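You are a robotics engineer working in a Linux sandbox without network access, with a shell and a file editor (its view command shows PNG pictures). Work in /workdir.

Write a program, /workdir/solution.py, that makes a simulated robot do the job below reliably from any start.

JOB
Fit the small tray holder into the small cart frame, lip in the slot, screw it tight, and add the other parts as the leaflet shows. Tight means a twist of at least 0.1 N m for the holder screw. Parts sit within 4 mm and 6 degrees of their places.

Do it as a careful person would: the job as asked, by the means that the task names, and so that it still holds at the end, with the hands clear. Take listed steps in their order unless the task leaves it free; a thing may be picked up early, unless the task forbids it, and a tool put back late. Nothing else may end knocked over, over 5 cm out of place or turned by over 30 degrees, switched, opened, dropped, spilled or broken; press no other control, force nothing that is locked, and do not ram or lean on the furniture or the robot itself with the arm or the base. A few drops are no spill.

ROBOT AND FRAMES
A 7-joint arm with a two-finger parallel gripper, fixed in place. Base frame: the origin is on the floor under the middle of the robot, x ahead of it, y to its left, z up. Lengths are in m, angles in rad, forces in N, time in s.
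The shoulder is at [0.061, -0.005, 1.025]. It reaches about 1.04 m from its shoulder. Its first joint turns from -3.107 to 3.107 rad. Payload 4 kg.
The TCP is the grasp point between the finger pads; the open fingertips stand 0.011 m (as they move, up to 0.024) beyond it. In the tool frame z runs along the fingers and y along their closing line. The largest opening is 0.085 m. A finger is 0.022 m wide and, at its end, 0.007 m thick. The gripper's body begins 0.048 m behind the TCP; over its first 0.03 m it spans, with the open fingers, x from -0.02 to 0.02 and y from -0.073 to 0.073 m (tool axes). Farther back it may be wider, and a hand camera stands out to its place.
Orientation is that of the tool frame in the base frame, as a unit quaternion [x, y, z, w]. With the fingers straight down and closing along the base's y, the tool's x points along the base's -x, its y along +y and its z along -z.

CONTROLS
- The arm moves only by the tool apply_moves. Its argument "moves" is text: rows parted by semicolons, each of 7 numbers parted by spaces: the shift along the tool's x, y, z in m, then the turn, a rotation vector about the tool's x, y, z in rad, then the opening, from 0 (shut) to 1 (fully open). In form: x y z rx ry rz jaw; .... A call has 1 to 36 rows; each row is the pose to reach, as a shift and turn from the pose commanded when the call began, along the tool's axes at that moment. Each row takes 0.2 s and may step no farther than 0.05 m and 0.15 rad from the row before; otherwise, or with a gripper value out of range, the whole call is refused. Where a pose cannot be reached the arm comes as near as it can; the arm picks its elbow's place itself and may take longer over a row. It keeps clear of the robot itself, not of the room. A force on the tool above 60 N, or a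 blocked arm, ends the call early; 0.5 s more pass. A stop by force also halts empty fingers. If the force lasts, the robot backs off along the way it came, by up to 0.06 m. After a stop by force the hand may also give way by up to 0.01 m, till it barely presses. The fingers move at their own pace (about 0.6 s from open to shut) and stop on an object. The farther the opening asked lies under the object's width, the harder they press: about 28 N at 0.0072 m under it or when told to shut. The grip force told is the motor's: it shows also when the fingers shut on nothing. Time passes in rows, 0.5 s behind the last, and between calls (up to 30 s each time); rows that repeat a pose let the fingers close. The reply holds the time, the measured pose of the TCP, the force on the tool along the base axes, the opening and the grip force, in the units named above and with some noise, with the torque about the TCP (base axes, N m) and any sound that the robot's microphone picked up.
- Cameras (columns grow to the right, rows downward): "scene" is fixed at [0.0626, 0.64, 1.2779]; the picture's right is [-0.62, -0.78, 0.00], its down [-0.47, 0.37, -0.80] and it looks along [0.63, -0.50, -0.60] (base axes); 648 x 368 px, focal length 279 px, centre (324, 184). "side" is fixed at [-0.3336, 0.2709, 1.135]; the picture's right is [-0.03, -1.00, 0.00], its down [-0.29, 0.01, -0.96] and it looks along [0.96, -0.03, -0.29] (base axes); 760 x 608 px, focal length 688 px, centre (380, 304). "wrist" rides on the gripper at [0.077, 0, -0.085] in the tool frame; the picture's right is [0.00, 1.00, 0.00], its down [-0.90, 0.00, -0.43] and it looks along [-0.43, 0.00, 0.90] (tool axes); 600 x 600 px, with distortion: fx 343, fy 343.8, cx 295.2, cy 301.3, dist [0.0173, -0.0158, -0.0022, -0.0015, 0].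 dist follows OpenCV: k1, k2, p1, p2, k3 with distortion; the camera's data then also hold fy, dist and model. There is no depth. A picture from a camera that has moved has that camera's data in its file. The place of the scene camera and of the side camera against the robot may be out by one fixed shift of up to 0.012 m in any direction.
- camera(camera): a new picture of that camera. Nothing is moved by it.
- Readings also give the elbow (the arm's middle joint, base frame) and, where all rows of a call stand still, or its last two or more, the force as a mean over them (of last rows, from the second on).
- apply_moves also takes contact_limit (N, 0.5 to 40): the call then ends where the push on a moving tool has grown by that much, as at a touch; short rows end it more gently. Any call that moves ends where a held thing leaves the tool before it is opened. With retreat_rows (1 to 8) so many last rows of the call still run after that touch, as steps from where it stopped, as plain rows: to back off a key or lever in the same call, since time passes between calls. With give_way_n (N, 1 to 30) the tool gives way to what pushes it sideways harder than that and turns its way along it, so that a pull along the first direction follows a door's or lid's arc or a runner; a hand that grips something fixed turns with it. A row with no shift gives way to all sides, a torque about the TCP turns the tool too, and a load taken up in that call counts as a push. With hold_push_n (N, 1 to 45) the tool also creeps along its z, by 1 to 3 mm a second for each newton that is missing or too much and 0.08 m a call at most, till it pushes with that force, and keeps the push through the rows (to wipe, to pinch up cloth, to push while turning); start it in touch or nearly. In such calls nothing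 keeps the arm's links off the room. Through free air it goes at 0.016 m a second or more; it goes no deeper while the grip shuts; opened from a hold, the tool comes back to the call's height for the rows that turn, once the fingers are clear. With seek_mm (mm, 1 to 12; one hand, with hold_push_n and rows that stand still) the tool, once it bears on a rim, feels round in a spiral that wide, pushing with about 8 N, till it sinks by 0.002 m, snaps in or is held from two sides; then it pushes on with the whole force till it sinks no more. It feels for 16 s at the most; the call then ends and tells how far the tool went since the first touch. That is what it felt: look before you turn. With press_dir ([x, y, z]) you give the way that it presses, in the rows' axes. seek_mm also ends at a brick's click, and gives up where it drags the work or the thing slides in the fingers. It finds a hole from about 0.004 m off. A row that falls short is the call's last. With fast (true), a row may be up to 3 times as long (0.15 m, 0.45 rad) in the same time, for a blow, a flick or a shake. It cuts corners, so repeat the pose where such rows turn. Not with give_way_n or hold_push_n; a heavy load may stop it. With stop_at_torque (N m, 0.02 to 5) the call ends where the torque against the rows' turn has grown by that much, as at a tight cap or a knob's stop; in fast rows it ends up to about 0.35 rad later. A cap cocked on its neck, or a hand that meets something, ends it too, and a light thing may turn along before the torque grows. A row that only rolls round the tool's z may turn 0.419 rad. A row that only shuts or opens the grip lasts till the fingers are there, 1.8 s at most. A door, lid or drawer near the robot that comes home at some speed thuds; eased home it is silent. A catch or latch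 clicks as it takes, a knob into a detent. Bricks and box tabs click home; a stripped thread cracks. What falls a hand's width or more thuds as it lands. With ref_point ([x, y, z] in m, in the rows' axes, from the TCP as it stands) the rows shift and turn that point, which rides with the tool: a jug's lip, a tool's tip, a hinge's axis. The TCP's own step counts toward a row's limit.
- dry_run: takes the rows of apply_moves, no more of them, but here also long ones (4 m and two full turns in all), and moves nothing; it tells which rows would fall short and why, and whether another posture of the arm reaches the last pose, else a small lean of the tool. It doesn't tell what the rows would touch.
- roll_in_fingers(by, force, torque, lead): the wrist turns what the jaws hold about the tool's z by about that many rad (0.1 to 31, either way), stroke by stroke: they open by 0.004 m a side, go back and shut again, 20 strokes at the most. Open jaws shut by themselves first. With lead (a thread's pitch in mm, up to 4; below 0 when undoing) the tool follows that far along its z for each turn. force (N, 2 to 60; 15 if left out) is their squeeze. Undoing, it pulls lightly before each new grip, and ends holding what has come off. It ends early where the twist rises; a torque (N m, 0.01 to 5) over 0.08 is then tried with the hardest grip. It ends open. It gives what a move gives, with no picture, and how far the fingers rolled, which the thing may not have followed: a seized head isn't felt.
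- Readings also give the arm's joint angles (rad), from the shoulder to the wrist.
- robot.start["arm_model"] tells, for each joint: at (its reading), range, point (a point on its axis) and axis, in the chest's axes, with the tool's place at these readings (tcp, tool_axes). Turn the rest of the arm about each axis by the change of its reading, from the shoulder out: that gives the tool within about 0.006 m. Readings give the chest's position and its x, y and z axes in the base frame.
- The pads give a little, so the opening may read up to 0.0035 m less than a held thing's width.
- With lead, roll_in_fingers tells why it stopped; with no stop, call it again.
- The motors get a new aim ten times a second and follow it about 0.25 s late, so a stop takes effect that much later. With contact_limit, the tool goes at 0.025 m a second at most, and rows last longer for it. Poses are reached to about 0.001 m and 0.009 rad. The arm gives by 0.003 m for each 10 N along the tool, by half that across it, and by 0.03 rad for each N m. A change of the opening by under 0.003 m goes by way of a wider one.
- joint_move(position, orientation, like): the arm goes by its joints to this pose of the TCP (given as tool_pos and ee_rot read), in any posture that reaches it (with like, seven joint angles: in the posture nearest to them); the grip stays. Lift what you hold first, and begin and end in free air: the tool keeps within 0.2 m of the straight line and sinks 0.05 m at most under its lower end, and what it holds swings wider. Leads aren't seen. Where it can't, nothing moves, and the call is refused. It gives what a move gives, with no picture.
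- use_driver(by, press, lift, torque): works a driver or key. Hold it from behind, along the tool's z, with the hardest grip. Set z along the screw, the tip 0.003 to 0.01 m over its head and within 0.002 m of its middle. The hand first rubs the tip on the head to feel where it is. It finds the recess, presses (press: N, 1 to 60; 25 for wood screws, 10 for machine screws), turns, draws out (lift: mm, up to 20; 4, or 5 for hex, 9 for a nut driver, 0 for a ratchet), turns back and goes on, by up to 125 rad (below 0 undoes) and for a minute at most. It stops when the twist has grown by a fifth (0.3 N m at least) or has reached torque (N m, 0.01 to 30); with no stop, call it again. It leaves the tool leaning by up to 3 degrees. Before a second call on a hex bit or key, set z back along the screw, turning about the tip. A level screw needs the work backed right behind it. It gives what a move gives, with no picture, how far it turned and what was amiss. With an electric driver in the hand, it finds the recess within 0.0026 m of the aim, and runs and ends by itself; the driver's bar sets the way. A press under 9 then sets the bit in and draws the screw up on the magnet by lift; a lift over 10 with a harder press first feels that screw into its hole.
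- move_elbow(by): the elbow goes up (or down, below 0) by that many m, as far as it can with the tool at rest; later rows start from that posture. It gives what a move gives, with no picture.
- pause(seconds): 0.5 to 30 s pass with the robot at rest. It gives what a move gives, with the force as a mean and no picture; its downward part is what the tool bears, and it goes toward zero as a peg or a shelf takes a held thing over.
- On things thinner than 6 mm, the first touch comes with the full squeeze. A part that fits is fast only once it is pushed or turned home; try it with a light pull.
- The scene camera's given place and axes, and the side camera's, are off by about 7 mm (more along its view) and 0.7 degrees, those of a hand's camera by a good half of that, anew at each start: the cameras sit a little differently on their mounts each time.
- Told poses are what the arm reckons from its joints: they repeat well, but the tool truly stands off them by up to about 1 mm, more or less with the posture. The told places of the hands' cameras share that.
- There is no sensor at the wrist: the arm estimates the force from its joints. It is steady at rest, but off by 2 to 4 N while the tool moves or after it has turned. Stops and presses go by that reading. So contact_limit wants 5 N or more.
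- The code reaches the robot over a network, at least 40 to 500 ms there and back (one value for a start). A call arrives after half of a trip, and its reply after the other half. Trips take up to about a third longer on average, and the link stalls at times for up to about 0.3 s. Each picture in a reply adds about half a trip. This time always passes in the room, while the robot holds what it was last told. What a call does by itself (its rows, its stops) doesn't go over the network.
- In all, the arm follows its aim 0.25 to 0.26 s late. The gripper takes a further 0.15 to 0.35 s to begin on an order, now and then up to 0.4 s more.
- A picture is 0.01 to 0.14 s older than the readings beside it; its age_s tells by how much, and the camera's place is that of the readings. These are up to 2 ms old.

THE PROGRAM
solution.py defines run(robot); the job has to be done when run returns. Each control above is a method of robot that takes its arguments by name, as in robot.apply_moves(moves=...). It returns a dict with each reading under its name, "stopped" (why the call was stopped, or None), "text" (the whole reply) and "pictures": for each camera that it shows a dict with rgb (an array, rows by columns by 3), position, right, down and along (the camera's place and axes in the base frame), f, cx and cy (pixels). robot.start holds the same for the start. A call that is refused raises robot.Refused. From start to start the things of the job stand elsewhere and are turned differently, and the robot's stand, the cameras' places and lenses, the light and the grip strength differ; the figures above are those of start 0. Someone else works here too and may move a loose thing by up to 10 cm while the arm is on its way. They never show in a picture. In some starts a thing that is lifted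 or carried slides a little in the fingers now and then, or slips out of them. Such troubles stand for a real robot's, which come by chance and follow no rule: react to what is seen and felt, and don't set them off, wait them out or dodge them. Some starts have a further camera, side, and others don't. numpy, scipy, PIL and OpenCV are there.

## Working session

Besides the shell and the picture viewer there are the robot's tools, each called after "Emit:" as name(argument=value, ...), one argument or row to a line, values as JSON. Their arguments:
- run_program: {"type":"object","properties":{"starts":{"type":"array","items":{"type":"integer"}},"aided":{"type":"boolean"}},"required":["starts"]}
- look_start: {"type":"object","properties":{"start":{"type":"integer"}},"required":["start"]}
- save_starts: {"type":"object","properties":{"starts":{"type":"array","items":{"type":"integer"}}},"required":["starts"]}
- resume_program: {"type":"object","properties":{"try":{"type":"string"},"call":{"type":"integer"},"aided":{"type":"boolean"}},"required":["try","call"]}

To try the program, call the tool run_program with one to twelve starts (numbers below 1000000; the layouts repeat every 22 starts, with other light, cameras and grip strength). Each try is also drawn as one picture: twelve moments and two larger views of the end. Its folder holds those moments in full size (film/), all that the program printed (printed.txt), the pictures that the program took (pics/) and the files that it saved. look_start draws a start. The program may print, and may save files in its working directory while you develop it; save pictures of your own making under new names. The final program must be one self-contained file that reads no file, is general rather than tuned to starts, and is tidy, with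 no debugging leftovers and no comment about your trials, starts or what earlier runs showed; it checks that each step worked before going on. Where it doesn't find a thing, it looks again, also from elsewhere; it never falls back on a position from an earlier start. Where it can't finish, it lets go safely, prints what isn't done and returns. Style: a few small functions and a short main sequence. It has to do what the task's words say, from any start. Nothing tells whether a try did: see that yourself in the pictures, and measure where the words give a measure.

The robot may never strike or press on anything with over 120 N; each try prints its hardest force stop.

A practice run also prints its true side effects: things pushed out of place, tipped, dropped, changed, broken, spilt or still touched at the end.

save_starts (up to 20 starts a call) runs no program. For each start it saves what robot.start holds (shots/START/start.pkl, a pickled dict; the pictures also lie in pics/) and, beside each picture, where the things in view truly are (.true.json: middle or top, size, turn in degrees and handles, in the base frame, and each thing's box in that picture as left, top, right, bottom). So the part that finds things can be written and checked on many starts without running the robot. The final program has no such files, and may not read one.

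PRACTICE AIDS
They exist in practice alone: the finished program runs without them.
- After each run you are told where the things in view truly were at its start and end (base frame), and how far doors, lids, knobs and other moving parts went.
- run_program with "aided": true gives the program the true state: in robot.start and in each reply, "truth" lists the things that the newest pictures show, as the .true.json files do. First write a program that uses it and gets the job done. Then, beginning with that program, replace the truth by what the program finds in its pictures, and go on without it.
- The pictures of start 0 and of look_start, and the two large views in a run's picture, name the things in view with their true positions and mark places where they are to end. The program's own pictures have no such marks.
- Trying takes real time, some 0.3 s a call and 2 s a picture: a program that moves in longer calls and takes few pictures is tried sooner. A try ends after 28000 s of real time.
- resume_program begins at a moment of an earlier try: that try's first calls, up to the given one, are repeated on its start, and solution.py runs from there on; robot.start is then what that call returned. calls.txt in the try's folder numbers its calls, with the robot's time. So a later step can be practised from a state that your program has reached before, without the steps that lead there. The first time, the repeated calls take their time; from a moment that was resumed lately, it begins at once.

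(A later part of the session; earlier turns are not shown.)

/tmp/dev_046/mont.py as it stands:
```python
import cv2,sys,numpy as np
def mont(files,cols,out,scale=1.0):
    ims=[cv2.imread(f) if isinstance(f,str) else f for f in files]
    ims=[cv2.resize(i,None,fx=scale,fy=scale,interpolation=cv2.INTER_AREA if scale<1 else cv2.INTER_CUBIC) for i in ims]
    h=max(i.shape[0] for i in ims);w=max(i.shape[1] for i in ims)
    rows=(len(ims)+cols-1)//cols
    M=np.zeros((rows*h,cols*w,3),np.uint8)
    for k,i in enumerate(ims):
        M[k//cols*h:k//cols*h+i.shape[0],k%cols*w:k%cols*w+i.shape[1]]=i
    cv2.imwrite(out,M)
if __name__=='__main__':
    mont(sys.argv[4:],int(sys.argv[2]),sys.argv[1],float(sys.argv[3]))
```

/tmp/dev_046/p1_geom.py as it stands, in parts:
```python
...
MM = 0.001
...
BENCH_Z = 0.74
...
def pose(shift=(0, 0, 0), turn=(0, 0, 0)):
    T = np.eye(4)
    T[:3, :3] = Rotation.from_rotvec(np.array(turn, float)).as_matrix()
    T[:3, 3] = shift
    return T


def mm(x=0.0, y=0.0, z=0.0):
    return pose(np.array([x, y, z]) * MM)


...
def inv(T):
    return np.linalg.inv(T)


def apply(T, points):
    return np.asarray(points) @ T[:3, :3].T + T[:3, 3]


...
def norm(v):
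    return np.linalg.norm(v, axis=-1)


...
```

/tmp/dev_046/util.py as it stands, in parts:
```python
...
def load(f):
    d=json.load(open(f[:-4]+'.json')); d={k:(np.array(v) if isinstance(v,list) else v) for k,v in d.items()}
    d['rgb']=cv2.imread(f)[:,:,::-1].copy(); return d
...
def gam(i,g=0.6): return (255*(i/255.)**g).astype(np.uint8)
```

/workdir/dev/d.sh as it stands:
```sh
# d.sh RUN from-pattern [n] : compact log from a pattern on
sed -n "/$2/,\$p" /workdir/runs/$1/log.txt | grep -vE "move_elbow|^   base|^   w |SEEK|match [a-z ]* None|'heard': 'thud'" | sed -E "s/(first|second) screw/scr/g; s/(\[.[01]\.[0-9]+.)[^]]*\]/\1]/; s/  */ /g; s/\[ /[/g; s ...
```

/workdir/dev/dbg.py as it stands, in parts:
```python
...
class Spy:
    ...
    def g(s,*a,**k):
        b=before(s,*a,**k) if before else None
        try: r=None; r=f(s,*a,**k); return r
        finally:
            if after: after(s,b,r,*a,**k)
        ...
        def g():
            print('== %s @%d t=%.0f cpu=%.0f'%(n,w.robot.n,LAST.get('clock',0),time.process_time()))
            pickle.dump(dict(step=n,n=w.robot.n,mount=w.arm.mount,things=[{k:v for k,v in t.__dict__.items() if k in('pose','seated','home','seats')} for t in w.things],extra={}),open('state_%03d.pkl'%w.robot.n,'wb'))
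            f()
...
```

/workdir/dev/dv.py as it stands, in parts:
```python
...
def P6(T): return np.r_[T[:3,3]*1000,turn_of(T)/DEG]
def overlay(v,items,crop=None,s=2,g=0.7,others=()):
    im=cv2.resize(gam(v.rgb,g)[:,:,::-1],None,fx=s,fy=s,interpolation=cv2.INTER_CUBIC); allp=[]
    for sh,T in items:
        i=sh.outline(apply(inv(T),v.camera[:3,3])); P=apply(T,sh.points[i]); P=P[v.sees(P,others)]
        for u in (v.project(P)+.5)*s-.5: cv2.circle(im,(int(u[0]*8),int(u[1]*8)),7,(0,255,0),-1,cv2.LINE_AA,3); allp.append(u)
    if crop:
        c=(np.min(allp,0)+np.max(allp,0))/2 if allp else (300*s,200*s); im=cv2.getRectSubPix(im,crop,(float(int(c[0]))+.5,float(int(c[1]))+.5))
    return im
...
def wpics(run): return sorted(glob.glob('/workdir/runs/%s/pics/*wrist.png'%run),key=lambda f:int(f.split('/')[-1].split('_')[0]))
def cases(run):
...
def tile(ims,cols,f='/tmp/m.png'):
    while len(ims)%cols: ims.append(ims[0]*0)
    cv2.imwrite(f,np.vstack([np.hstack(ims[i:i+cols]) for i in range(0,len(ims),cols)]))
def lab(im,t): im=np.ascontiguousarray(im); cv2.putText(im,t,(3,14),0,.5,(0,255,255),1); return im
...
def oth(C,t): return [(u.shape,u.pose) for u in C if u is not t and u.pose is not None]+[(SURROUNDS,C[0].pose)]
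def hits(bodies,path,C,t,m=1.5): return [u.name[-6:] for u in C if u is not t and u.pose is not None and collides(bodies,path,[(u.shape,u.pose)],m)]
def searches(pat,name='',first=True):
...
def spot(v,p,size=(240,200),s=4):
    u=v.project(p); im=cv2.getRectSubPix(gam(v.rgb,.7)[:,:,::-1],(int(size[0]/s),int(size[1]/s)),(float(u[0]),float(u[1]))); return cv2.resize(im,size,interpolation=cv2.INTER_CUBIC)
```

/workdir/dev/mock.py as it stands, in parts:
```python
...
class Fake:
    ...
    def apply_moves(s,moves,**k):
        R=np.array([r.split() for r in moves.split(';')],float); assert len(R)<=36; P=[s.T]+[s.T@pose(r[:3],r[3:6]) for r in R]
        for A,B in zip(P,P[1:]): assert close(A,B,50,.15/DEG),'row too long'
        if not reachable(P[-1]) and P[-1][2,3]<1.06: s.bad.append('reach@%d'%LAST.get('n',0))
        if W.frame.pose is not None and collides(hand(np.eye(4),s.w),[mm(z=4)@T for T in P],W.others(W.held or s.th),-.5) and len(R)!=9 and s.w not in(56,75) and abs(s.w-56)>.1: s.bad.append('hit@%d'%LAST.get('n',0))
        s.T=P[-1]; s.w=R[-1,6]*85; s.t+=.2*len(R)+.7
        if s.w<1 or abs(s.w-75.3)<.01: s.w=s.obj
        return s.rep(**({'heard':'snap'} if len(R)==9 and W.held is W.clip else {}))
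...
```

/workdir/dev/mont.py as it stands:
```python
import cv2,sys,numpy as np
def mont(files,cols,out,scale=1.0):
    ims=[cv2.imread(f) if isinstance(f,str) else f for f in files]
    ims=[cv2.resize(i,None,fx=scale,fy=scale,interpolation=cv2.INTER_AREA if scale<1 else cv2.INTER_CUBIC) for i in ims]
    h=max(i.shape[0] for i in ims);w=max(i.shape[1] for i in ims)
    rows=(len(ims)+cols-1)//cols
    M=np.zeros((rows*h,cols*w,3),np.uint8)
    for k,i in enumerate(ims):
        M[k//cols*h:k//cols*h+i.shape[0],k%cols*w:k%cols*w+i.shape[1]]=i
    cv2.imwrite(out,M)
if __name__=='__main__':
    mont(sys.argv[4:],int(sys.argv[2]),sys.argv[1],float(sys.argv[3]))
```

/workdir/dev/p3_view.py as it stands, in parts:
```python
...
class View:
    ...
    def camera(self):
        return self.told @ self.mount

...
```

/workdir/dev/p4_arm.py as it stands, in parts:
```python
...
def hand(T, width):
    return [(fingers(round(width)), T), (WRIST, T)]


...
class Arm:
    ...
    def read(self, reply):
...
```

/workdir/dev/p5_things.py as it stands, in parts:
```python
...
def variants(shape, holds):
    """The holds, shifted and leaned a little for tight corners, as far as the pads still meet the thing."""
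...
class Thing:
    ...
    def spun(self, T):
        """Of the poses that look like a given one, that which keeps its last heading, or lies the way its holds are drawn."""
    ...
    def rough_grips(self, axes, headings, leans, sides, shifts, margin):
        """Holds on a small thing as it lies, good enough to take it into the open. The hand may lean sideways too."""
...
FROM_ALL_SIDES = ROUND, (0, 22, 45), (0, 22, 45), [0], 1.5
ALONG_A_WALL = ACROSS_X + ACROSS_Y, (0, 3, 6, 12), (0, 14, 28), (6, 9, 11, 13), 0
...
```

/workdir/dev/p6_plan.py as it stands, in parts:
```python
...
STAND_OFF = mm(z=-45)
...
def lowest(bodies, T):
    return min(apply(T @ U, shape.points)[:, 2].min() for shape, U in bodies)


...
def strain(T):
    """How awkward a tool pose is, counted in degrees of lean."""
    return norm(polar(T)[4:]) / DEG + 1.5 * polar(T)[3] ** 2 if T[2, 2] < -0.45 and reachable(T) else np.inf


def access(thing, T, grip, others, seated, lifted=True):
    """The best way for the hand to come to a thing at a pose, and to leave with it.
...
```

Emit:
run_program(
  starts=[69,70,75,80,81,83,84,85,87,88,89,90],
  aided=true,
)

```text
start 69: the program ran to its end; ended at 1687 s after 589 calls; force stops 0; side effects: none; picture: runs/051_start69/film.png
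truly, at the start (base frame, m): small tray holder middle [0.48, -0.155, 0.769], turned -130.0 degrees; grease cup middle [0.086, -0.446, 0.755], turned 150.0 degrees; foil insert middle [-0.016, -0.617, 0.756], turned 131.0 degrees; small drip tray middle [0.224, -0.612, 0.763], turned 139.0 degrees; drain strainer middle [0.224, -0.287, 0.754], turned 119.0 degrees; holder screw middle [0.418, -0.379, 0.751], turned 159.0 degrees; holder screw middle [0.804, -0.347, 0.751], turned 142.0 degrees; hose clip middle [0.326, -0.354, 0.757], turned 76.0 degrees; cross screwdriver middle [0.67, -0.114, 0.755], turned -29.0 degrees
truly, at the end (base frame, m): small tray holder middle [0.333, -0.412, 0.816], turned -135.0 degrees; grease cup middle [0.334, -0.415, 0.776], turned 45.0 degrees; foil insert middle [-0.093, -0.621, 0.756], turned 135.0 degrees; small drip tray middle [0.224, -0.612, 0.763], turned 139.0 degrees; drain strainer middle [0.224, -0.287, 0.754], turned 119.0 degrees; holder screw middle [0.223, -0.385, 0.82], turned 4.0 degrees; holder screw middle [0.305, -0.303, 0.82], turned 138.0 degrees; hose clip middle [0.587, -0.303, 0.762], turned 164.0 degrees
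END calls 589 ['@81 the hose clip does not sit as it should', '@142 stopped in row 7: the held thing left the tool; the commande', '@143 the first screw left the fingers', '@161 stopped in row 11: the held thing left the tool; the command', '@162 the first screw left the fingers', '@259 stopped in row 26: the held thing left the tool; the command', '@260 the first screw left the fingers', '@428 stopped in row 7: the held thing left the tool; the commande', '@429 the screwdriver left the fingers', '@508 stopped in row 1: the held thing left the tool; the commande', '@509 the screwdriver left the fingers', '@534 the held thing fell', '@535 the screwdriver left the fingers', '@587 the foil insert is not where it was', 'CRASH']

start 70: the program ran to its end; ended at 1292 s after 437 calls; force stops 0; side effects: none; picture: runs/051_start70/film.png
truly, at the start (base frame, m): small tray holder middle [0.573, 0.07, 0.769], turned -89.0 degrees; grease cup middle [0.461, -0.251, 0.755], turned -79.0 degrees; foil insert middle [0.519, -0.562, 0.756], turned -109.0 degrees; small drip tray middle [0.699, -0.527, 0.763], turned -87.0 degrees; drain strainer middle [0.478, -0.063, 0.754], turned -55.0 degrees; holder screw middle [0.794, -0.074, 0.751], turned 134.0 degrees; holder screw middle [0.707, 0.203, 0.751], turned 43.0 degrees; hose clip middle [0.577, -0.222, 0.757], turned -122.0 degrees; cross screwdriver middle [0.528, 0.242, 0.755], turned 2.0 degrees
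truly, at the end (base frame, m): small tray holder middle [0.627, -0.206, 0.816], turned -91.0 degrees; grease cup middle [0.63, -0.206, 0.776], turned -90.0 degrees; foil insert middle [0.63, -0.207, 0.779], turned -90.0 degrees; small drip tray middle [0.631, -0.205, 0.83], turned -90.0 degrees; drain strainer middle [0.632, -0.205, 0.816], turned -58.0 degrees; holder screw middle [0.53, -0.148, 0.82], turned 104.0 degrees; holder screw middle [0.53, -0.264, 0.82], turned -42.0 degrees; hose clip middle [0.629, -0.312, 0.834], turned 91.0 degrees
END calls 437 []

start 75: the program ran to its end; ended at 622 s after 193 calls; force stops 0; side effects: none; picture: runs/051_start75/film.png
truly, at the start (base frame, m): small tray holder middle [0.395, 0.023, 0.769], turned -90.0 degrees; grease cup middle [0.337, -0.465, 0.755], turned -168.0 degrees; foil insert middle [0.422, -0.684, 0.756], turned -38.0 degrees; small drip tray middle [0.557, -0.435, 0.763], turned -22.0 degrees; drain strainer middle [0.546, 0.238, 0.754], turned -71.0 degrees; holder screw middle [0.5, -0.29, 0.751], turned -144.0 degrees; hose clip middle [0.517, -0.228, 0.757], turned -58.0 degrees
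truly, at the end (base frame, m): small tray holder middle [0.395, 0.023, 0.769], turned -90.0 degrees; grease cup middle [0.337, -0.465, 0.755], turned -168.0 degrees; foil insert middle [0.422, -0.684, 0.756], turned -38.0 degrees; small drip tray middle [0.557, -0.435, 0.763], turned -22.0 degrees; drain strainer middle [0.546, 0.238, 0.754], turned -71.0 degrees; holder screw middle [0.491, -0.313, 0.744], turned 12.0 degrees; hose clip middle [0.579, 0.051, 0.762], turned -91.0 degrees; grease catcher leaflet middle [0.788, -0.278, 0.873], turned -91.0 degrees
END calls 193 ['@50 stopped in row 1: the held thing left the tool; the commande', '@51 the hose clip left the fingers', '@88 the fingers missed the second screw', '@103 the fingers missed the second screw', '@119 the fingers missed the second screw', '@134 the hand cannot get at the second screw', '@149 the hand cannot get at the second screw', '@163 the hand cannot get at the second screw', '@178 the hand cannot get at the second screw', '@192 the hand cannot get at the second screw']

start 80: the program ran to its end; ended at 1106 s after 376 calls; force stops 0; side effects: none; picture: runs/051_start80/film.png
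truly, at the start (base frame, m): small tray holder middle [0.537, -0.081, 0.769], turned -130.0 degrees; grease cup middle [0.205, -0.356, 0.755], turned 136.0 degrees; foil insert middle [0.134, -0.483, 0.756], turned 138.0 degrees; small drip tray middle [0.315, -0.575, 0.763], turned -92.0 degrees; drain strainer middle [0.476, -0.244, 0.754], turned 157.0 degrees; holder screw middle [0.777, -0.063, 0.751], turned -27.0 degrees; holder screw middle [0.638, -0.358, 0.751], turned -115.0 degrees; hose clip middle [0.703, -0.298, 0.757], turned 130.0 degrees
truly, at the end (base frame, m): small tray holder middle [0.438, -0.304, 0.816], turned -135.0 degrees; grease cup middle [0.44, -0.309, 0.776], turned -135.0 degrees; foil insert middle [0.439, -0.308, 0.779], turned -135.0 degrees; small drip tray middle [0.441, -0.307, 0.83], turned -135.0 degrees; drain strainer middle [0.441, -0.307, 0.816], turned 68.0 degrees; holder screw middle [0.411, -0.197, 0.82], turned -99.0 degrees; holder screw middle [0.329, -0.279, 0.82], turned -148.0 degrees; hose clip middle [0.365, -0.383, 0.834], turned -135.0 degrees; grease catcher leaflet middle [0.655, -0.554, 0.873], turned -134.0 degrees
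END calls 375 ['@292 refused joint_move']

start 81: the program ran to its end; ended at 1534 s after 482 calls; force stops 0; side effects: none; picture: runs/051_start81/film.png
truly, at the start (base frame, m): small tray holder middle [0.469, 0.049, 0.769], turned 173.0 degrees; grease cup middle [0.482, -0.392, 0.755], turned -6.0 degrees; foil insert middle [0.388, -0.54, 0.756], turned 134.0 degrees; small drip tray middle [0.66, -0.471, 0.763], turned -6.0 degrees; drain strainer middle [0.729, 0.102, 0.754], turned 90.0 degrees; holder screw middle [0.84, 0.095, 0.751], turned 117.0 degrees; holder screw middle [0.716, -0.228, 0.751], turned -76.0 degrees; hose clip middle [0.565, -0.153, 0.757], turned -179.0 degrees; cross screwdriver middle [0.554, 0.255, 0.755], turned -11.0 degrees
truly, at the end (base frame, m): small tray holder middle [0.527, -0.205, 0.816], turned -90.0 degrees; grease cup middle [0.529, -0.207, 0.776], turned -90.0 degrees; foil insert middle [0.531, -0.206, 0.779], turned 90.0 degrees; small drip tray middle [0.531, -0.205, 0.83], turned -90.0 degrees; drain strainer middle [0.53, -0.205, 0.816], turned 57.0 degrees; holder screw middle [0.43, -0.264, 0.82], turned 44.0 degrees; holder screw middle [0.43, -0.148, 0.82], turned -119.0 degrees; hose clip middle [0.529, -0.312, 0.834], turned 90.0 degrees
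END calls 482 ['@44 the hose clip is not where it was', '@415 the hose clip does not sit as it should', '@424 the hose clip is not where it was', '@433 the hose clip is not where it was', '@442 the hose clip is not where it was', '@451 the hose clip is not where it was', '@460 the hose clip is not where it was', '@471 the hose clip is not where it was', '@481 the hose clip is not where it was']

start 83: the program ran to its end; ended at 555 s after 152 calls; force stops 0; side effects: none; picture: runs/051_start83/film.png
truly, at the start (base frame, m): small tray holder middle [0.397, 0.139, 0.769], turned -1.0 degrees; grease cup middle [0.57, -0.071, 0.755], turned -92.0 degrees; foil insert middle [0.455, -0.615, 0.756], turned 16.0 degrees; small drip tray middle [0.484, -0.403, 0.763], turned 19.0 degrees; drain strainer middle [0.529, 0.188, 0.754], turned 147.0 degrees; holder screw middle [0.742, 0.153, 0.751], turned 74.0 degrees; holder screw middle [0.685, 0.232, 0.751], turned -101.0 degrees; hose clip middle [0.704, -0.027, 0.757], turned 152.0 degrees
truly, at the end (base frame, m): small tray holder middle [0.497, 0.094, 0.789], turned -23.0 degrees; grease cup middle [0.7, -0.305, 0.755], turned -92.0 degrees; foil insert middle [0.455, -0.615, 0.756], turned 16.0 degrees; small drip tray middle [0.484, -0.403, 0.763], turned 19.0 degrees; drain strainer middle [0.551, 0.208, 0.754], turned -104.0 degrees; holder screw middle [0.742, 0.153, 0.751], turned 74.0 degrees; holder screw middle [0.685, 0.232, 0.751], turned -101.0 degrees; hose clip middle [0.704, -0.027, 0.757], turned 152.0 degrees; cross screwdriver middle [0.546, 0.34, 0.755], turned -6.0 degrees
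END calls 152 ['@93 stopped in row 10: the held thing left the tool; the command', '@94 the tray holder left the fingers', '@103 the hand cannot get at the tray holder', '@111 the hand cannot get at the tray holder', '@119 the hand cannot get at the tray holder', '@127 the hand cannot get at the tray holder', '@135 the hand cannot get at the tray holder', '@143 the hand cannot get at the tray holder', '@151 the hand cannot get at the tray holder']

start 84: the program ran to its end; ended at 1318 s after 472 calls; force stops 0; side effects: none; picture: runs/051_start84/film.png
truly, at the start (base frame, m): small tray holder middle [0.374, 0.126, 0.769], turned -92.0 degrees; grease cup middle [0.42, -0.349, 0.755], turned 50.0 degrees; foil insert middle [0.342, -0.561, 0.756], turned -19.0 degrees; small drip tray middle [0.593, -0.429, 0.763], turned 1.0 degrees; drain strainer middle [0.527, -0.171, 0.754], turned -127.0 degrees; holder screw middle [0.509, -0.077, 0.751], turned -101.0 degrees; holder screw middle [0.512, 0.162, 0.751], turned 15.0 degrees; hose clip middle [0.398, -0.014, 0.757], turned -146.0 degrees
truly, at the end (base frame, m): small tray holder middle [0.476, -0.155, 0.816], turned -90.0 degrees; grease cup middle [0.479, -0.157, 0.776], turned 90.0 degrees; foil insert middle [0.479, -0.158, 0.779], turned -90.0 degrees; small drip tray middle [0.48, -0.155, 0.83], turned -90.0 degrees; drain strainer middle [0.479, -0.155, 0.816], turned -132.0 degrees; holder screw middle [0.38, -0.214, 0.82], turned -108.0 degrees; holder screw middle [0.38, -0.098, 0.82], turned -58.0 degrees; hose clip middle [0.479, -0.262, 0.834], turned -90.0 degrees; grease catcher leaflet middle [0.788, -0.115, 0.873], turned -90.0 degrees
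END calls 472 ['@81 the second screw does not sit as it should', '@321 stopped in row 25: the held thing left the tool; the command', '@322 the screwdriver left the fingers', '@368 the foil insert is not where it was']

start 85: the program ran to its end; ended at 1387 s after 480 calls; force stops 0; side effects: none; picture: runs/051_start85/film.png
truly, at the start (base frame, m): small tray holder middle [0.496, -0.002, 0.769], turned -88.0 degrees; grease cup middle [0.506, -0.491, 0.755], turned 138.0 degrees; foil insert middle [0.446, -0.701, 0.756], turned 54.0 degrees; small drip tray middle [0.719, -0.601, 0.763], turned -116.0 degrees; drain strainer middle [0.595, -0.236, 0.754], turned 122.0 degrees; holder screw middle [0.63, 0.032, 0.751], turned 68.0 degrees; holder screw middle [0.741, 0.052, 0.751], turned -90.0 degrees; hose clip middle [0.743, 0.093, 0.749], turned 177.0 degrees; grease catcher leaflet middle [0.863, -0.216, 0.873], turned -94.0 degrees
truly, at the end (base frame, m): small tray holder middle [0.577, -0.256, 0.816], turned -90.0 degrees; grease cup middle [0.581, -0.257, 0.776], turned 90.0 degrees; foil insert middle [0.58, -0.256, 0.779], turned 89.0 degrees; small drip tray middle [0.581, -0.256, 0.83], turned -90.0 degrees; drain strainer middle [0.58, -0.256, 0.816], turned 113.0 degrees; holder screw middle [0.48, -0.198, 0.82], turned 10.0 degrees; holder screw middle [0.48, -0.314, 0.82], turned -159.0 degrees; hose clip middle [0.579, -0.362, 0.834], turned -89.0 degrees
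END calls 480 ['@318 the foil insert does not sit as it should']

start 87: the program ran to its end; ended at 1280 s after 398 calls; force stops 0; side effects: none; picture: runs/051_start87/film.png
truly, at the start (base frame, m): small tray holder middle [0.341, 0.302, 0.769], turned -58.0 degrees; grease cup middle [0.618, -0.072, 0.755], turned 112.0 degrees; foil insert middle [0.704, -0.195, 0.756], turned -27.0 degrees; small drip tray middle [0.857, -0.04, 0.763], turned -121.0 degrees; drain strainer middle [0.657, 0.118, 0.754], turned -23.0 degrees; holder screw middle [0.497, 0.499, 0.751], turned -37.0 degrees; holder screw middle [0.524, 0.567, 0.751], turned -84.0 degrees; hose clip middle [0.585, 0.432, 0.757], turned -92.0 degrees
truly, at the end (base frame, m): small tray holder middle [0.589, 0.156, 0.816], turned -45.0 degrees; grease cup middle [0.59, 0.158, 0.776], turned 135.0 degrees; foil insert middle [0.592, 0.159, 0.779], turned -45.0 degrees; small drip tray middle [0.592, 0.158, 0.83], turned -45.0 degrees; drain strainer middle [0.593, 0.158, 0.816], turned 36.0 degrees; holder screw middle [0.562, 0.046, 0.82], turned -106.0 degrees; holder screw middle [0.48, 0.128, 0.82], turned -152.0 degrees; hose clip middle [0.666, 0.082, 0.834], turned 136.0 degrees
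END calls 398 []

start 88: the program ran to its end; ended at 1321 s after 468 calls; force stops 0; side effects: none; picture: runs/051_start88/film.png
truly, at the start (base frame, m): small tray holder middle [0.283, 0.402, 0.769], turned -38.0 degrees; grease cup middle [0.605, 0.047, 0.755], turned 130.0 degrees; foil insert middle [0.787, -0.012, 0.756], turned 98.0 degrees; small drip tray middle [0.756, 0.229, 0.763], turned 154.0 degrees; drain strainer middle [0.521, 0.264, 0.754], turned -140.0 degrees; holder screw middle [0.598, 0.487, 0.751], turned 141.0 degrees; holder screw middle [0.592, 0.34, 0.751], turned -101.0 degrees; hose clip middle [0.468, 0.613, 0.757], turned 4.0 degrees; cross screwdriver middle [0.219, 0.625, 0.755], turned 82.0 degrees
truly, at the end (base frame, m): small tray holder middle [0.517, 0.298, 0.816], turned -45.0 degrees; grease cup middle [0.52, 0.301, 0.776], turned 135.0 degrees; foil insert middle [0.52, 0.3, 0.779], turned 135.0 degrees; small drip tray middle [0.52, 0.301, 0.83], turned -45.0 degrees; drain strainer middle [0.52, 0.301, 0.816], turned -132.0 degrees; holder screw middle [0.409, 0.27, 0.82], turned 97.0 degrees; holder screw middle [0.491, 0.188, 0.82], turned -147.0 degrees; hose clip middle [0.595, 0.224, 0.834], turned -45.0 degrees
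END calls 468 ['@377 the held thing fell', '@378 the drip tray left the fingers', '@418 the held thing fell', '@419 the strainer left the fingers']

start 89: the program ran to its end; ended at 391 s after 98 calls; force stops 0; side effects: none; picture: runs/051_start89/film.png
truly, at the start (base frame, m): small tray holder middle [0.482, 0.229, 0.769], turned 92.0 degrees; grease cup middle [0.456, -0.266, 0.755], turned 25.0 degrees; foil insert middle [0.507, -0.518, 0.756], turned 20.0 degrees; small drip tray middle [0.725, -0.398, 0.763], turned -104.0 degrees; drain strainer middle [0.675, 0.372, 0.754], turned -57.0 degrees; holder screw middle [0.631, 0.014, 0.751], turned -120.0 degrees; hose clip middle [0.652, -0.021, 0.757], turned -89.0 degrees
truly, at the end (base frame, m): small tray holder middle [0.482, 0.229, 0.769], turned 92.0 degrees; grease cup middle [0.456, -0.266, 0.755], turned 25.0 degrees; foil insert middle [0.507, -0.518, 0.756], turned 20.0 degrees; small drip tray middle [0.725, -0.398, 0.763], turned -104.0 degrees; drain strainer middle [0.675, 0.372, 0.754], turned -57.0 degrees; holder screw middle [0.511, 0.08, 0.751], turned 129.0 degrees; holder screw middle [0.631, 0.014, 0.751], turned -120.0 degrees; hose clip middle [0.67, 0.029, 0.756], turned -97.0 degrees; grease catcher leaflet middle [0.88, 0.025, 0.873], turned -94.0 degrees
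END calls 98 ['@43 the hose clip is not where it was', '@52 the hand cannot get at the hose clip', '@60 the hand cannot get at the hose clip', '@67 the hand cannot get at the hose clip', '@74 the hand cannot get at the hose clip', '@81 the hand cannot get at the hose clip', '@89 the hand cannot get at the hose clip', '@96 the hand cannot get at the hose clip']

start 90: the program ran to its end; ended at 1602 s after 543 calls; force stops 0; side effects: none; picture: runs/051_start90/film.png
truly, at the start (base frame, m): small tray holder middle [0.331, 0.285, 0.769], turned -41.0 degrees; grease cup middle [0.521, 0.148, 0.755], turned 139.0 degrees; foil insert middle [0.802, -0.247, 0.756], turned -121.0 degrees; small drip tray middle [0.779, -0.035, 0.763], turned -48.0 degrees; drain strainer middle [0.655, 0.148, 0.754], turned 74.0 degrees; holder screw middle [0.506, 0.255, 0.751], turned 135.0 degrees; holder screw middle [0.514, 0.289, 0.751], turned -80.0 degrees; hose clip middle [0.417, 0.392, 0.749], turned 66.0 degrees; cross screwdriver middle [0.222, 0.392, 0.755], turned 50.0 degrees
truly, at the end (base frame, m): small tray holder middle [0.588, 0.156, 0.816], turned -45.0 degrees; grease cup middle [0.59, 0.158, 0.776], turned -46.0 degrees; foil insert middle [0.591, 0.159, 0.779], turned 135.0 degrees; small drip tray middle [0.591, 0.159, 0.83], turned -45.0 degrees; drain strainer middle [0.591, 0.16, 0.816], turned -121.0 degrees; holder screw middle [0.48, 0.128, 0.82], turned -121.0 degrees; holder screw middle [0.562, 0.046, 0.82], turned -54.0 degrees; hose clip middle [0.666, 0.082, 0.834], turned -45.0 degrees
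END calls 543 ['@48 stopped in row 1: the held thing left the tool; the commande', '@49 the strainer left the fingers', '@409 the foil insert does not sit as it should', '@465 stopped in row 7: the held thing left the tool; the commande', '@466 the strainer left the fingers']
```

```bash
cd /workdir; sh dev/d.sh 051_start75 '@51 FAULT' 26 150; echo; sh dev/d.sh 051_start83 '@94 FAULT' 5 150; echo; sh dev/d.sh 051_start89 '== clear' 7 150; echo; sh dev/d.sh 051_start81 '== push in' 22 150
```

```text
 @51 FAULT the hose clip left the fingers 
 @51 hold hose clip w0 [0.36] [-0 0 0 0 0 -0] TRUE d[0 0 -25] t0
 match hose clip [23 38 0] y-150 t0 0.88/0.57 alt [23 38 34] y29 t0 0.54/0.57 TRUE d[0] t0
 match hose clip [23 38 0] y-150 t0 0.88/0.57 alt [23 38 34] y29 t0 0.54/0.57 TRUE d[0] t0
 @61 pick hose clip [23 38 0] y30 t0 [56 -0 0] w 17.4
 @64 confirm hose clip 0.85 [24 38 -0] y30 t0 TRUE d[-0] t0
 @71 hold hose clip w18 [0.90] [1 -2 -1 -2 0 0] TRUE d[-1 2 1] t1
 @71 over [-256 100 4] y0 t0 [-7 -0 3]
 @73 hold hose clip w18 [0.88] [-0 -0 -0 -0 0 0] TRUE d[-2 3 1] t2
 @75 apply_moves [-256 99 61] [1.2, 0.8, 0] 0.018 {stopped: force
 @76 apply_moves [-256 99 61] [-0.1,] 0.018 {stopped: force
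 @77 apply_moves [-257 96 53] [-0.6,] 0.018 {stopped: it sank and bears again, or is held from t, the tool went since the first touch: [-0.0029, 0.001
 release at [-255 96 7] y-0 t1.1
 @81 confirm hose clip 0.95 [-255 99 4] y-1 t0 TRUE d[-2 1 -0] t0
 @82 pick scr [83 20 0] y-1 t0 [-58 0 20] w 10.6
 @85 confirm scr 0.87 [83 19 -0] y-1 t0 TRUE d[0 2 0] t0
 @88 FAULT the fingers missed the scr 
 match scr [86 17 2] y42 t80 0.88/0.22 alt [146 -87 2] y174 t80 0.59/0.12 TRUE d[0] t81
 match scr [86 17 2] y42 t80 0.88/0.22 alt [146 -87 2] y174 t80 0.59/0.12 TRUE d[0] t81
 @96 pick scr [86 17 2] y42 t80 [-57 0 12] w 19.673494899999646
 @100 confirm scr 0.37 [86 17 2] y42 t80 TRUE d[0] t81
 @103 FAULT the fingers missed the scr 
 match scr [82 11 2] y0 t80 0.75/0.19 alt [122 -85 2] y0 t80 0.58/0.13 TRUE d[5 3 -0] t81
 match scr [82 11 2] y0 t80 0.75/0.19 alt [122 -85 2] y0 t80 0.58/0.13 TRUE d[5 3 -0] t81
 @111 pick scr [82 11 2] y0 t80 [-56 -0 22] w 10.003493546607123
 @116 confirm scr 0.43 [82 11 2] y0 t80 TRUE d[5 3 -0] t81

 @94 FAULT the tray holder left the fingers 
 @94 hold tray holder w0 [0.19] [-0 0 0 -0 0 -0] TRUE d[-71 16 -104] t23
 match tray holder [-192 -34 20] y67 t24 0.85/0.30 alt [-189 -35 0] y-113 t0 0.31/0.31 TRUE d[0 0 0] t25
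 @103 FAULT the hand cannot get at the tray holder 
 match tray holder [-192 -34 21] y67 t24 0.89/0.30 alt [-189 -35 0] y-113 t0 0.36/0.28 TRUE d[0 0 0] t25

== clear the frame @40 t=70 cpu=23
 @40 pick hose clip [-35 73 -0] y1 t0 [3 -0 10] w 17.4
 @43 confirm hose clip 0.24 [-35 73 -0] y1 t0 TRUE d[-50 18 -1] t35
 @43 FAULT the hose clip is not where it was 
 match hose clip [-82 111 13] y-95 t90 0.53/0.67 alt [-85 75 13] y86 t90 0.52/0.67 TRUE d[-1] t35
 match hose clip [-82 111 13] y-95 t90 0.53/0.67 alt [-85 75 13] y86 t90 0.52/0.67 TRUE d[-1] t35
 @52 FAULT the hand cannot get at the hose clip 

== push in the hose clip @396 t=1213 cpu=80
 @396 pick hose clip [-255 100 4] y59 t0 [-36 0 0] w 27.4
 @399 confirm hose clip 0.89 [-256 99 4] y60 t0 TRUE d[0 -0 -0] t0
 @406 hold hose clip w27 [0.82] [0 0 -1 0 -3 -0] TRUE d[1 -0 1] t0
 @406 over [106 -0 76] y-0 t0 [-56 -0 -3]
 @408 hold hose clip w27 [0.78] [-0 0 0 -0 1 0] TRUE d[1 -0 2] t3
 @411 apply_moves [108 -0 122] [-0.2,] 0.0279 {heard: snap}
 release at [105 0 74] y0 t0.3
 @414 confirm hose clip 0.49 [106 0 76] y-0 t0 TRUE d[0 -0 -0] t0
 @415 FAULT the hose clip does not sit as it should 
 match hose clip [106 19 94] y-91 t89 0.54/0.60 alt [107 1 77] y-178 t3 0.55/0.59 TRUE d[0] t0
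 match hose clip [106 19 94] y-91 t89 0.54/0.60 alt [107 1 77] y-178 t3 0.55/0.59 TRUE d[0] t0
 @421 pick hose clip [106 19 94] y-91 t89 [-57 0 -0] w 34.78280259968447
 @424 confirm hose clip 0.49 [106 19 94] y-91 t89 TRUE d[0] t0
 @424 FAULT the hose clip is not where it was 
 match hose clip [106 16 86] y-90 t80 0.60/0.61 alt [106 -1 121] y-1 t7 0.58/0.59 TRUE d[-0] t0
 match hose clip [106 16 86] y-90 t80 0.60/0.61 alt [106 -1 121] y-1 t7 0.58/0.59 TRUE d[-0] t0
 @430 pick hose clip [106 16 86] y-90 t80 [-57 -0 -0] w 36.81002675171163
 @433 confirm hose clip 0.43 [106 16 86] y-90 t80 TRUE d[-0] t0
 @433 FAULT the hose clip is not where it was 
 match hose clip [105 19 94] y-91 t89 0.55/0.61 alt [84 -6 99] y3 t85 0.54/0.61 TRUE d[0] t0
 match hose clip [105 19 94] y-91 t89 0.55/0.61 alt [84 -6 99] y3 t85 0.54/0.61 TRUE d[0] t0
```

```bash
cd /workdir; cat > /tmp/t.py <<'E'
exec(open('/workdir/dev/dv.py').read())
ims=[]
for r,ns in (('051_start81',(399,414)),('051_start75',(85,100)),('051_start89',(43,))):
  for c in cases(r):
    if c.n in ns: ims.append(lab(overlay(c.view(),[(c.shape,c.T)],(400,330),3 if c.n!=43 else 1.5,others=c.others),'%s %d'%(r,c.n)))
for r in ('051_start89','051_start83','051_start81'):
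    c=searches(r)[-1]; V=c.views(); print(r,c.tag,len(V))
    for v in V[:2 if '81' not in r else 1]:
        if len(ims)<9: ims.append(lab(spot(v,c.p,(400,330),4 if 'clip' in c.name else 1),c.tag))
tile(ims,3)
E
python /tmp/t.py; grep " F \[" runs/051_start{75,81}/log.txt; grep -h "confirm" runs/051_start81/log.txt | awk '{printf "%s:%s ", $4,$5}'
```

```text
051_start89 51_89@52 3
051_start83 51_83@103 3
051_start81 51_81@421 3
runs/051_start75/log.txt: F [ 477.5 -206.5  740.    -0.    -0.   -90.1] M [ 0.6  3.6 -8.6  0.1 -0.4 -0. ]
runs/051_start81/log.txt: F [ 529.6 -206.4  740.     0.     0.   -89.9] M [ 3.5  1.9 -1.1  0.2  0.7 -0. ]
clip:0.02 clip:0.96 clip:0.93 clip:0.92 clip:0.98 holder:0.81 holder:0.82 holder:0.85 holder:0.84 screw:0.88 screw:0.86 screw:0.82 screw:0.88 screw:0.76 screw:0.89 screw:0.80 screw:0.86 0.95:moved 0.85:moved 0.85:moved 0.79:moved 0.87:moved 0.94:moved cup:0.90 cup:0.87 insert:0.94 insert:0.84 tray:0.85 tray:0.98 0.99:moved 0.99:moved clip:0.89 clip:0.49 clip:0.49 clip:0.43 clip:0.51 clip:0.38 clip:0.39 clip:0.41 clip:0.44 
```

View /tmp/m.png

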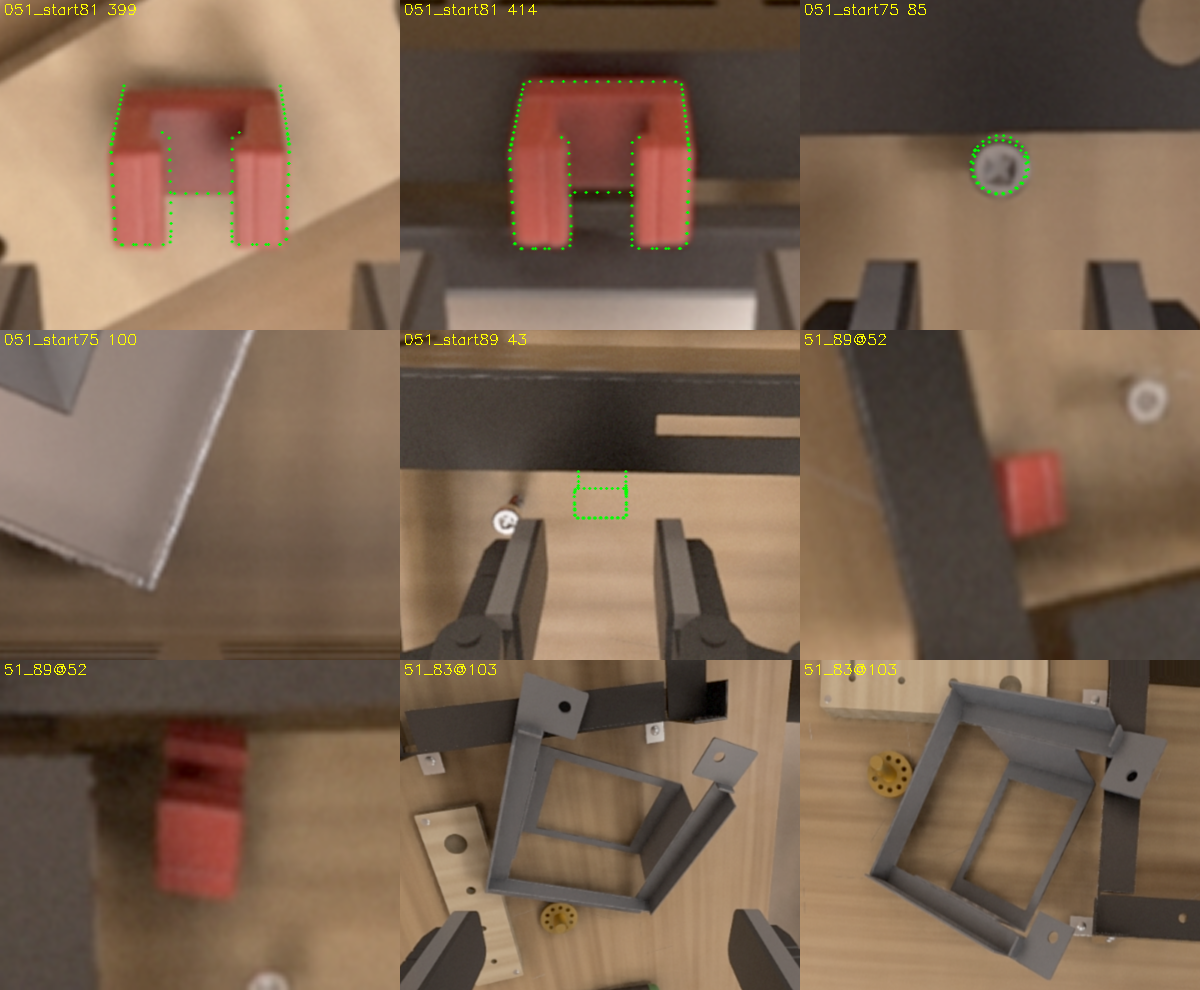

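```bash
cd /workdir; grep -B3 "@88 FAULT\|@103 FAULT" runs/051_start75/log.txt | cut -c1-170; for f in runs/0{49,50,51}*/log.txt; do echo $(echo $f | sed -E 's/.*start([0-9]+).*/\1/') $(grep " F \[" $f | tr -d '[]FM'); done | awk '{printf "%d/%d:%.1f,%.1f z%.0f  \n", $1%22,$1,$2,$3,$10}' | sort -n | tr -d '\n'; echo; cat > /tmp/t.py <<'E'
exec(open('/workdir/dev/dv.py').read())
import collections
def why(t,T,g,C):
    O=oth(C,t); tool=T@g.tool; e=hand(np.eye(4),max(g.free,g.width))
    if strain(tool)==np.inf: return 'reach'
    if lowest(hand(np.eye(4),g.width),tool)<BENCH_Z+.3*MM: return 'bench'
    h=hits(e,[tool@STAND_OFF,mm(z=g.margin)@tool],C,t,g.margin)
    if h: return 'hand '+','.join(h)
    return 'ok' if access(t,T,g,O,False).cost<1e9 else 'lift' if access(t,T,g,O,False,False).cost<1e9 else 'come'
for r in ('051_start83','051_start89','051_start75'):
    c=searches(r,first=False)[-1]; t=c.thing; t.pose=t.spun(c.match[0]); print(c.tag,P6(inv(c.F)@t.pose),apply(inv(c.F),c.p)*1000,hits([(t.shape,t.pose)],[np.eye(4)]*2,c.C,t,0))
    G={'grips':t.grips,'var':list(variants(t.shape,t.grips)),'drags':t.drags}
    if t.parking is not None: G.update(all=t.rough_grips(c.F,*FROM_ALL_SIDES),wall=t.rough_grips(c.F,*ALONG_A_WALL))
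    for k,v in G.items(): print('  ',k,dict(collections.Counter(why(t,t.pose,g,c.C) for g in v)))
E
cp /tmp/t.py dev/why.py; python /tmp/t.py
```

```text
   @81 confirm hose clip 0.95 moved [-0.4 -0.2 -0.   0.   0.  -0.9] [-255.7   99.3    4.8] y-1 t0.0 TRUE d[-2.   1.9 -0. ] t0
  @82 pick second screw [83.6 20.3  0. ] y-1 t0.0 roll/lean [-58.   0.  20.] w 10.6
   @85 confirm second screw 0.87 moved [-0.5 -0.4 -0.   0.   0.  -0.4] [83.1 19.9 -0. ] y-1 t0.0 TRUE d[0.4 2.7 0. ] t0
  @88 FAULT the fingers missed the second screw 
--
  @96 SEEK second screw [86.8 17.7  2.6] y42 t80.5
  @96 pick second screw [86.8 17.7  2.6] y42 t80.5 roll/lean [-57.   0.  12.] w 19.673494899999646
   @100 confirm second screw 0.37 moved [-16.6  -0.5  18.  -43.3  92.4 -36.6] [86.8 17.7  2.6] y42 t80.5 TRUE d[ 0.6  2.7 -0.4] t81
  @103 FAULT the fingers missed the second screw 
0/44:520.0,298.8 z-1  0/66:520.5,298.5 z1  0/88:520.2,298.9 z-4  1/45:579.7,-55.6 z-3  1/67:579.7,-56.4 z-1  1/89:579.1,-56.8 z-11  2/46:590.6,157.1 z-8  2/68:591.9,157.1 z-8  2/90:590.6,156.4 z-1  3/47:334.0,-413.8 z-0  3/69:334.7,-413.4 z-0  4/48:628.5,-206.0 z-8  4/70:628.6,-206.3 z2  5/49:578.0,-155.9 z-0  6/50:529.0,-156.4 z3  7/51:429.6,-406.6 z-1  8/52:377.3,369.1 z2  9/53:478.4,-205.4 z-4  9/75:477.5,-206.5 z-9  10/54:479.6,43.9 z1  11/55:578.2,-56.9 z-7  12/56:529.2,-105.9 z2  13/57:528.5,-106.4 z-4  14/58:439.3,-307.3 z12  14/80:440.2,-307.9 z-9  15/59:528.5,-206.4 z-6  15/81:529.6,-206.4 z-1  17/61:528.4,-106.8 z2  17/83:528.0,-106.5 z0  18/62:479.4,-156.8 z1  18/84:480.5,-156.4 z7  19/63:578.7,-256.8 z1  19/85:578.2,-256.3 z-2  20/64:520.6,228.0 z-6  21/65:591.6,157.3 z-18  21/87:591.0,157.2 z-3  
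51_83@151 [-192.35  -34.42   20.93  -20.99  -15.37   65.36] [-200.48  -30.97   49.  ] ['block', 'rainer']
   grips {'hand rainer': 14}
   var {'hand rainer': 74, 'bench': 10}
   drags {'reach': 4, 'lift': 30, 'come': 2}
51_89@96 [-82.35 110.83  13.7   89.91  -4.71  -4.71] [-85.6   91.07  16.  ] []
   grips {'reach': 229, 'hand frame': 7}
   var {'reach': 1364, 'bench': 3, 'hand frame': 45}
   drags {}
   all {'reach': 239, 'hand frame': 208, 'hand frame, screw': 39, 'hand frame,block': 7, 'hand frame,block,holder, screw': 1, 'hand frame,holder, screw': 1, 'hand frame,holder': 5}
   wall {'hand frame': 616, 'reach': 389, 'hand frame, screw': 109}Traceback (most recent call last):
  File "/tmp/t.py", line 11, in <module>
    c=searches(r,first=False)[-1]; t=c.thing; t.pose=t.spun(c.match[0]); print(c.tag,P6(inv(c.F)@t.pose),apply(inv(c.F),c.p)*1000,hits([(t.shape,t.pose)],[np.eye(4)]*2,c.C,t,0))
                                                            ~~~~~~~^^^
TypeError: 'NoneType' object is not subscriptable
```

```bash
cd /workdir; sed -n '84,90p;99,104p' runs/051_start75/calls.txt | tr '\n' ';'; cat > solution.py <<'E'
import numpy as np
def run(robot):
    def show(r):
        t=min([t for t in r.get('truth',[]) if 'r screw' in t['name']],key=lambda t:np.linalg.norm(np.array(t['centre'])-r['tool_pos']),default=None)
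        print(r['tool_pos'],r['ee_rot'],r['grip_width'],r['gripper_force'],r['stopped'],t and (t['centre'],t['tilt']))
    show(robot.camera(camera='wrist'))
    for w in (17,13,9,0):
        robot.apply_moves(moves='0 0 0 0 0 0 %f'%(w/85)); show(robot.camera(camera='wrist'))
E
```

```text
84 231.4 s apply_moves;85 231.9 s camera;86 233.5 s apply_moves;87 237.8 s apply_moves;88 239.7 s apply_moves;89 242.9 s apply_moves;90 246.8 s apply_moves;99 281.1 s apply_moves;100 281.5 s camera;101 283.1 s apply_moves;102 287.5 s apply_moves;103 289.0 s apply_moves;104 292.2 s apply_moves;
```

Emit:
resume_program(
  try="051_start75",
  call=87,
  aided=true,
)

```text
start 75: the program crashed; ended at 239 s after 1 calls; force stops 0; side effects: none; picture: runs/052_start75/film.png
truly, at the start (base frame, m): small tray holder middle [0.395, 0.023, 0.769], turned -90.0 degrees; grease cup middle [0.337, -0.465, 0.755], turned -168.0 degrees; foil insert middle [0.422, -0.684, 0.756], turned -38.0 degrees; small drip tray middle [0.557, -0.435, 0.763], turned -22.0 degrees; drain strainer middle [0.546, 0.238, 0.754], turned -71.0 degrees; holder screw middle [0.5, -0.29, 0.751], turned -144.0 degrees; hose clip middle [0.517, -0.228, 0.757], turned -58.0 degrees
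truly, at the end (base frame, m): small tray holder middle [0.395, 0.023, 0.769], turned -90.0 degrees; grease cup middle [0.337, -0.465, 0.755], turned -168.0 degrees; foil insert middle [0.422, -0.684, 0.756], turned -38.0 degrees; small drip tray middle [0.557, -0.435, 0.763], turned -22.0 degrees; drain strainer middle [0.546, 0.238, 0.754], turned -71.0 degrees; holder screw middle [0.5, -0.29, 0.751], turned -144.0 degrees; hose clip middle [0.579, 0.051, 0.762], turned -91.0 degrees; grease catcher leaflet middle [0.788, -0.278, 0.873], turned -91.0 degrees
Traceback (most recent call last):
  File "solution.py", line 6, in run
    show(robot.camera(camera='wrist'))
    ~~~~^^^^^^^^^^^^^^^^^^^^^^^^^^^^^^
  File "solution.py", line 4, in show
    t=min([t for t in r.get('truth',[]) if 'r screw' in t['name']],key=lambda t:np.linalg.norm(np.array(t['centre'])-r['tool_pos']),default=None)
  File "solution.py", line 4, in <lambda>
    t=min([t for t in r.get('truth',[]) if 'r screw' in t['name']],key=lambda t:np.linalg.norm(np.array(t['centre'])-r['tool_pos']),default=None)
                                                                                                                     ~^^^^^^^^^^^^
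KeyError: 'tool_pos'
```

```bash
cd /workdir; cat > solution.py <<'E'
import numpy as np
def run(robot):
    def show(r):
        c=robot.camera(camera='wrist')
        t=min([t for t in c.get('truth',[]) if 'r screw' in t['name']],key=lambda t:np.linalg.norm(np.array(t['centre'])-r['tool_pos']),default=None)
        print(r['tool_pos'],r['ee_rot'],r['grip_width'],r['gripper_force'],r['stopped'],t and (t['centre'],t['tilt']))
    show(robot.start)
    for w in (17,13,9,0):
        show(robot.apply_moves(moves='0 0 0 0 0 0 %f'%(w/85)))
E
```

```text
(no output)
```

Emit:
resume_program(
  try="051_start75",
  call=87,
  aided=true,
)

```text
start 75: the program ran to its end; ended at 248 s after 9 calls; force stops 0; side effects: none; picture: runs/053_start75/film.png
truly, at the start (base frame, m): small tray holder middle [0.395, 0.023, 0.769], turned -90.0 degrees; grease cup middle [0.337, -0.465, 0.755], turned -168.0 degrees; foil insert middle [0.422, -0.684, 0.756], turned -38.0 degrees; small drip tray middle [0.557, -0.435, 0.763], turned -22.0 degrees; drain strainer middle [0.546, 0.238, 0.754], turned -71.0 degrees; holder screw middle [0.5, -0.29, 0.751], turned -144.0 degrees; hose clip middle [0.517, -0.228, 0.757], turned -58.0 degrees
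truly, at the end (base frame, m): small tray holder middle [0.395, 0.023, 0.769], turned -90.0 degrees; grease cup middle [0.337, -0.465, 0.755], turned -168.0 degrees; foil insert middle [0.422, -0.684, 0.756], turned -38.0 degrees; small drip tray middle [0.557, -0.435, 0.763], turned -22.0 degrees; drain strainer middle [0.546, 0.238, 0.754], turned -71.0 degrees; holder screw middle [0.506, -0.297, 0.744], turned -111.0 degrees; hose clip middle [0.579, 0.051, 0.762], turned -91.0 degrees; grease catcher leaflet middle [0.788, -0.278, 0.873], turned -91.0 degrees
[0.4974, -0.2811, 0.7814] [-0.687, 0.705, -0.126, -0.124] 0.0216 0.0 None ([0.5, -0.29, 0.751], 0)
[0.4975, -0.2811, 0.7815] [-0.687, 0.705, -0.126, -0.124] 0.0163 0.1 None ([0.5, -0.29, 0.751], 0)
[0.4975, -0.2811, 0.7815] [-0.687, 0.705, -0.126, -0.124] 0.0124 0.0 None ([0.5, -0.29, 0.751], 0)
[0.4975, -0.2811, 0.7815] [-0.687, 0.705, -0.126, -0.124] 0.0109 3.0 None ([0.499, -0.29, 0.751], 2)
[0.4972, -0.2812, 0.7811] [-0.687, 0.705, -0.126, -0.124] 0.0 14.7 stopped in row 1: the held thing left the tool; the commanded pose is now the measured one ([0.506, -0.297, 0.744], 81)
```

```bash
cd /workdir; cat > /tmp/t.py <<'E'
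exec(open('/workdir/dev/dv.py').read())
P=wpics('053_start75')[-5:]
tile([cv2.resize(gam(load(f)['rgb'],.7)[220:420,220:380,::-1],None,fx=2,fy=2,interpolation=cv2.INTER_CUBIC) for f in P[1:]],4)
T=pose([0.4975, -0.2811, 0.7815],Rotation.from_quat([-0.687, 0.705, -0.126, -0.124]).as_rotvec()); print(apply(inv(T),[.5,-.29,.759])*1000)
E
python /tmp/t.py
```

```text
[ 0.45 -2.55 24.19]
```

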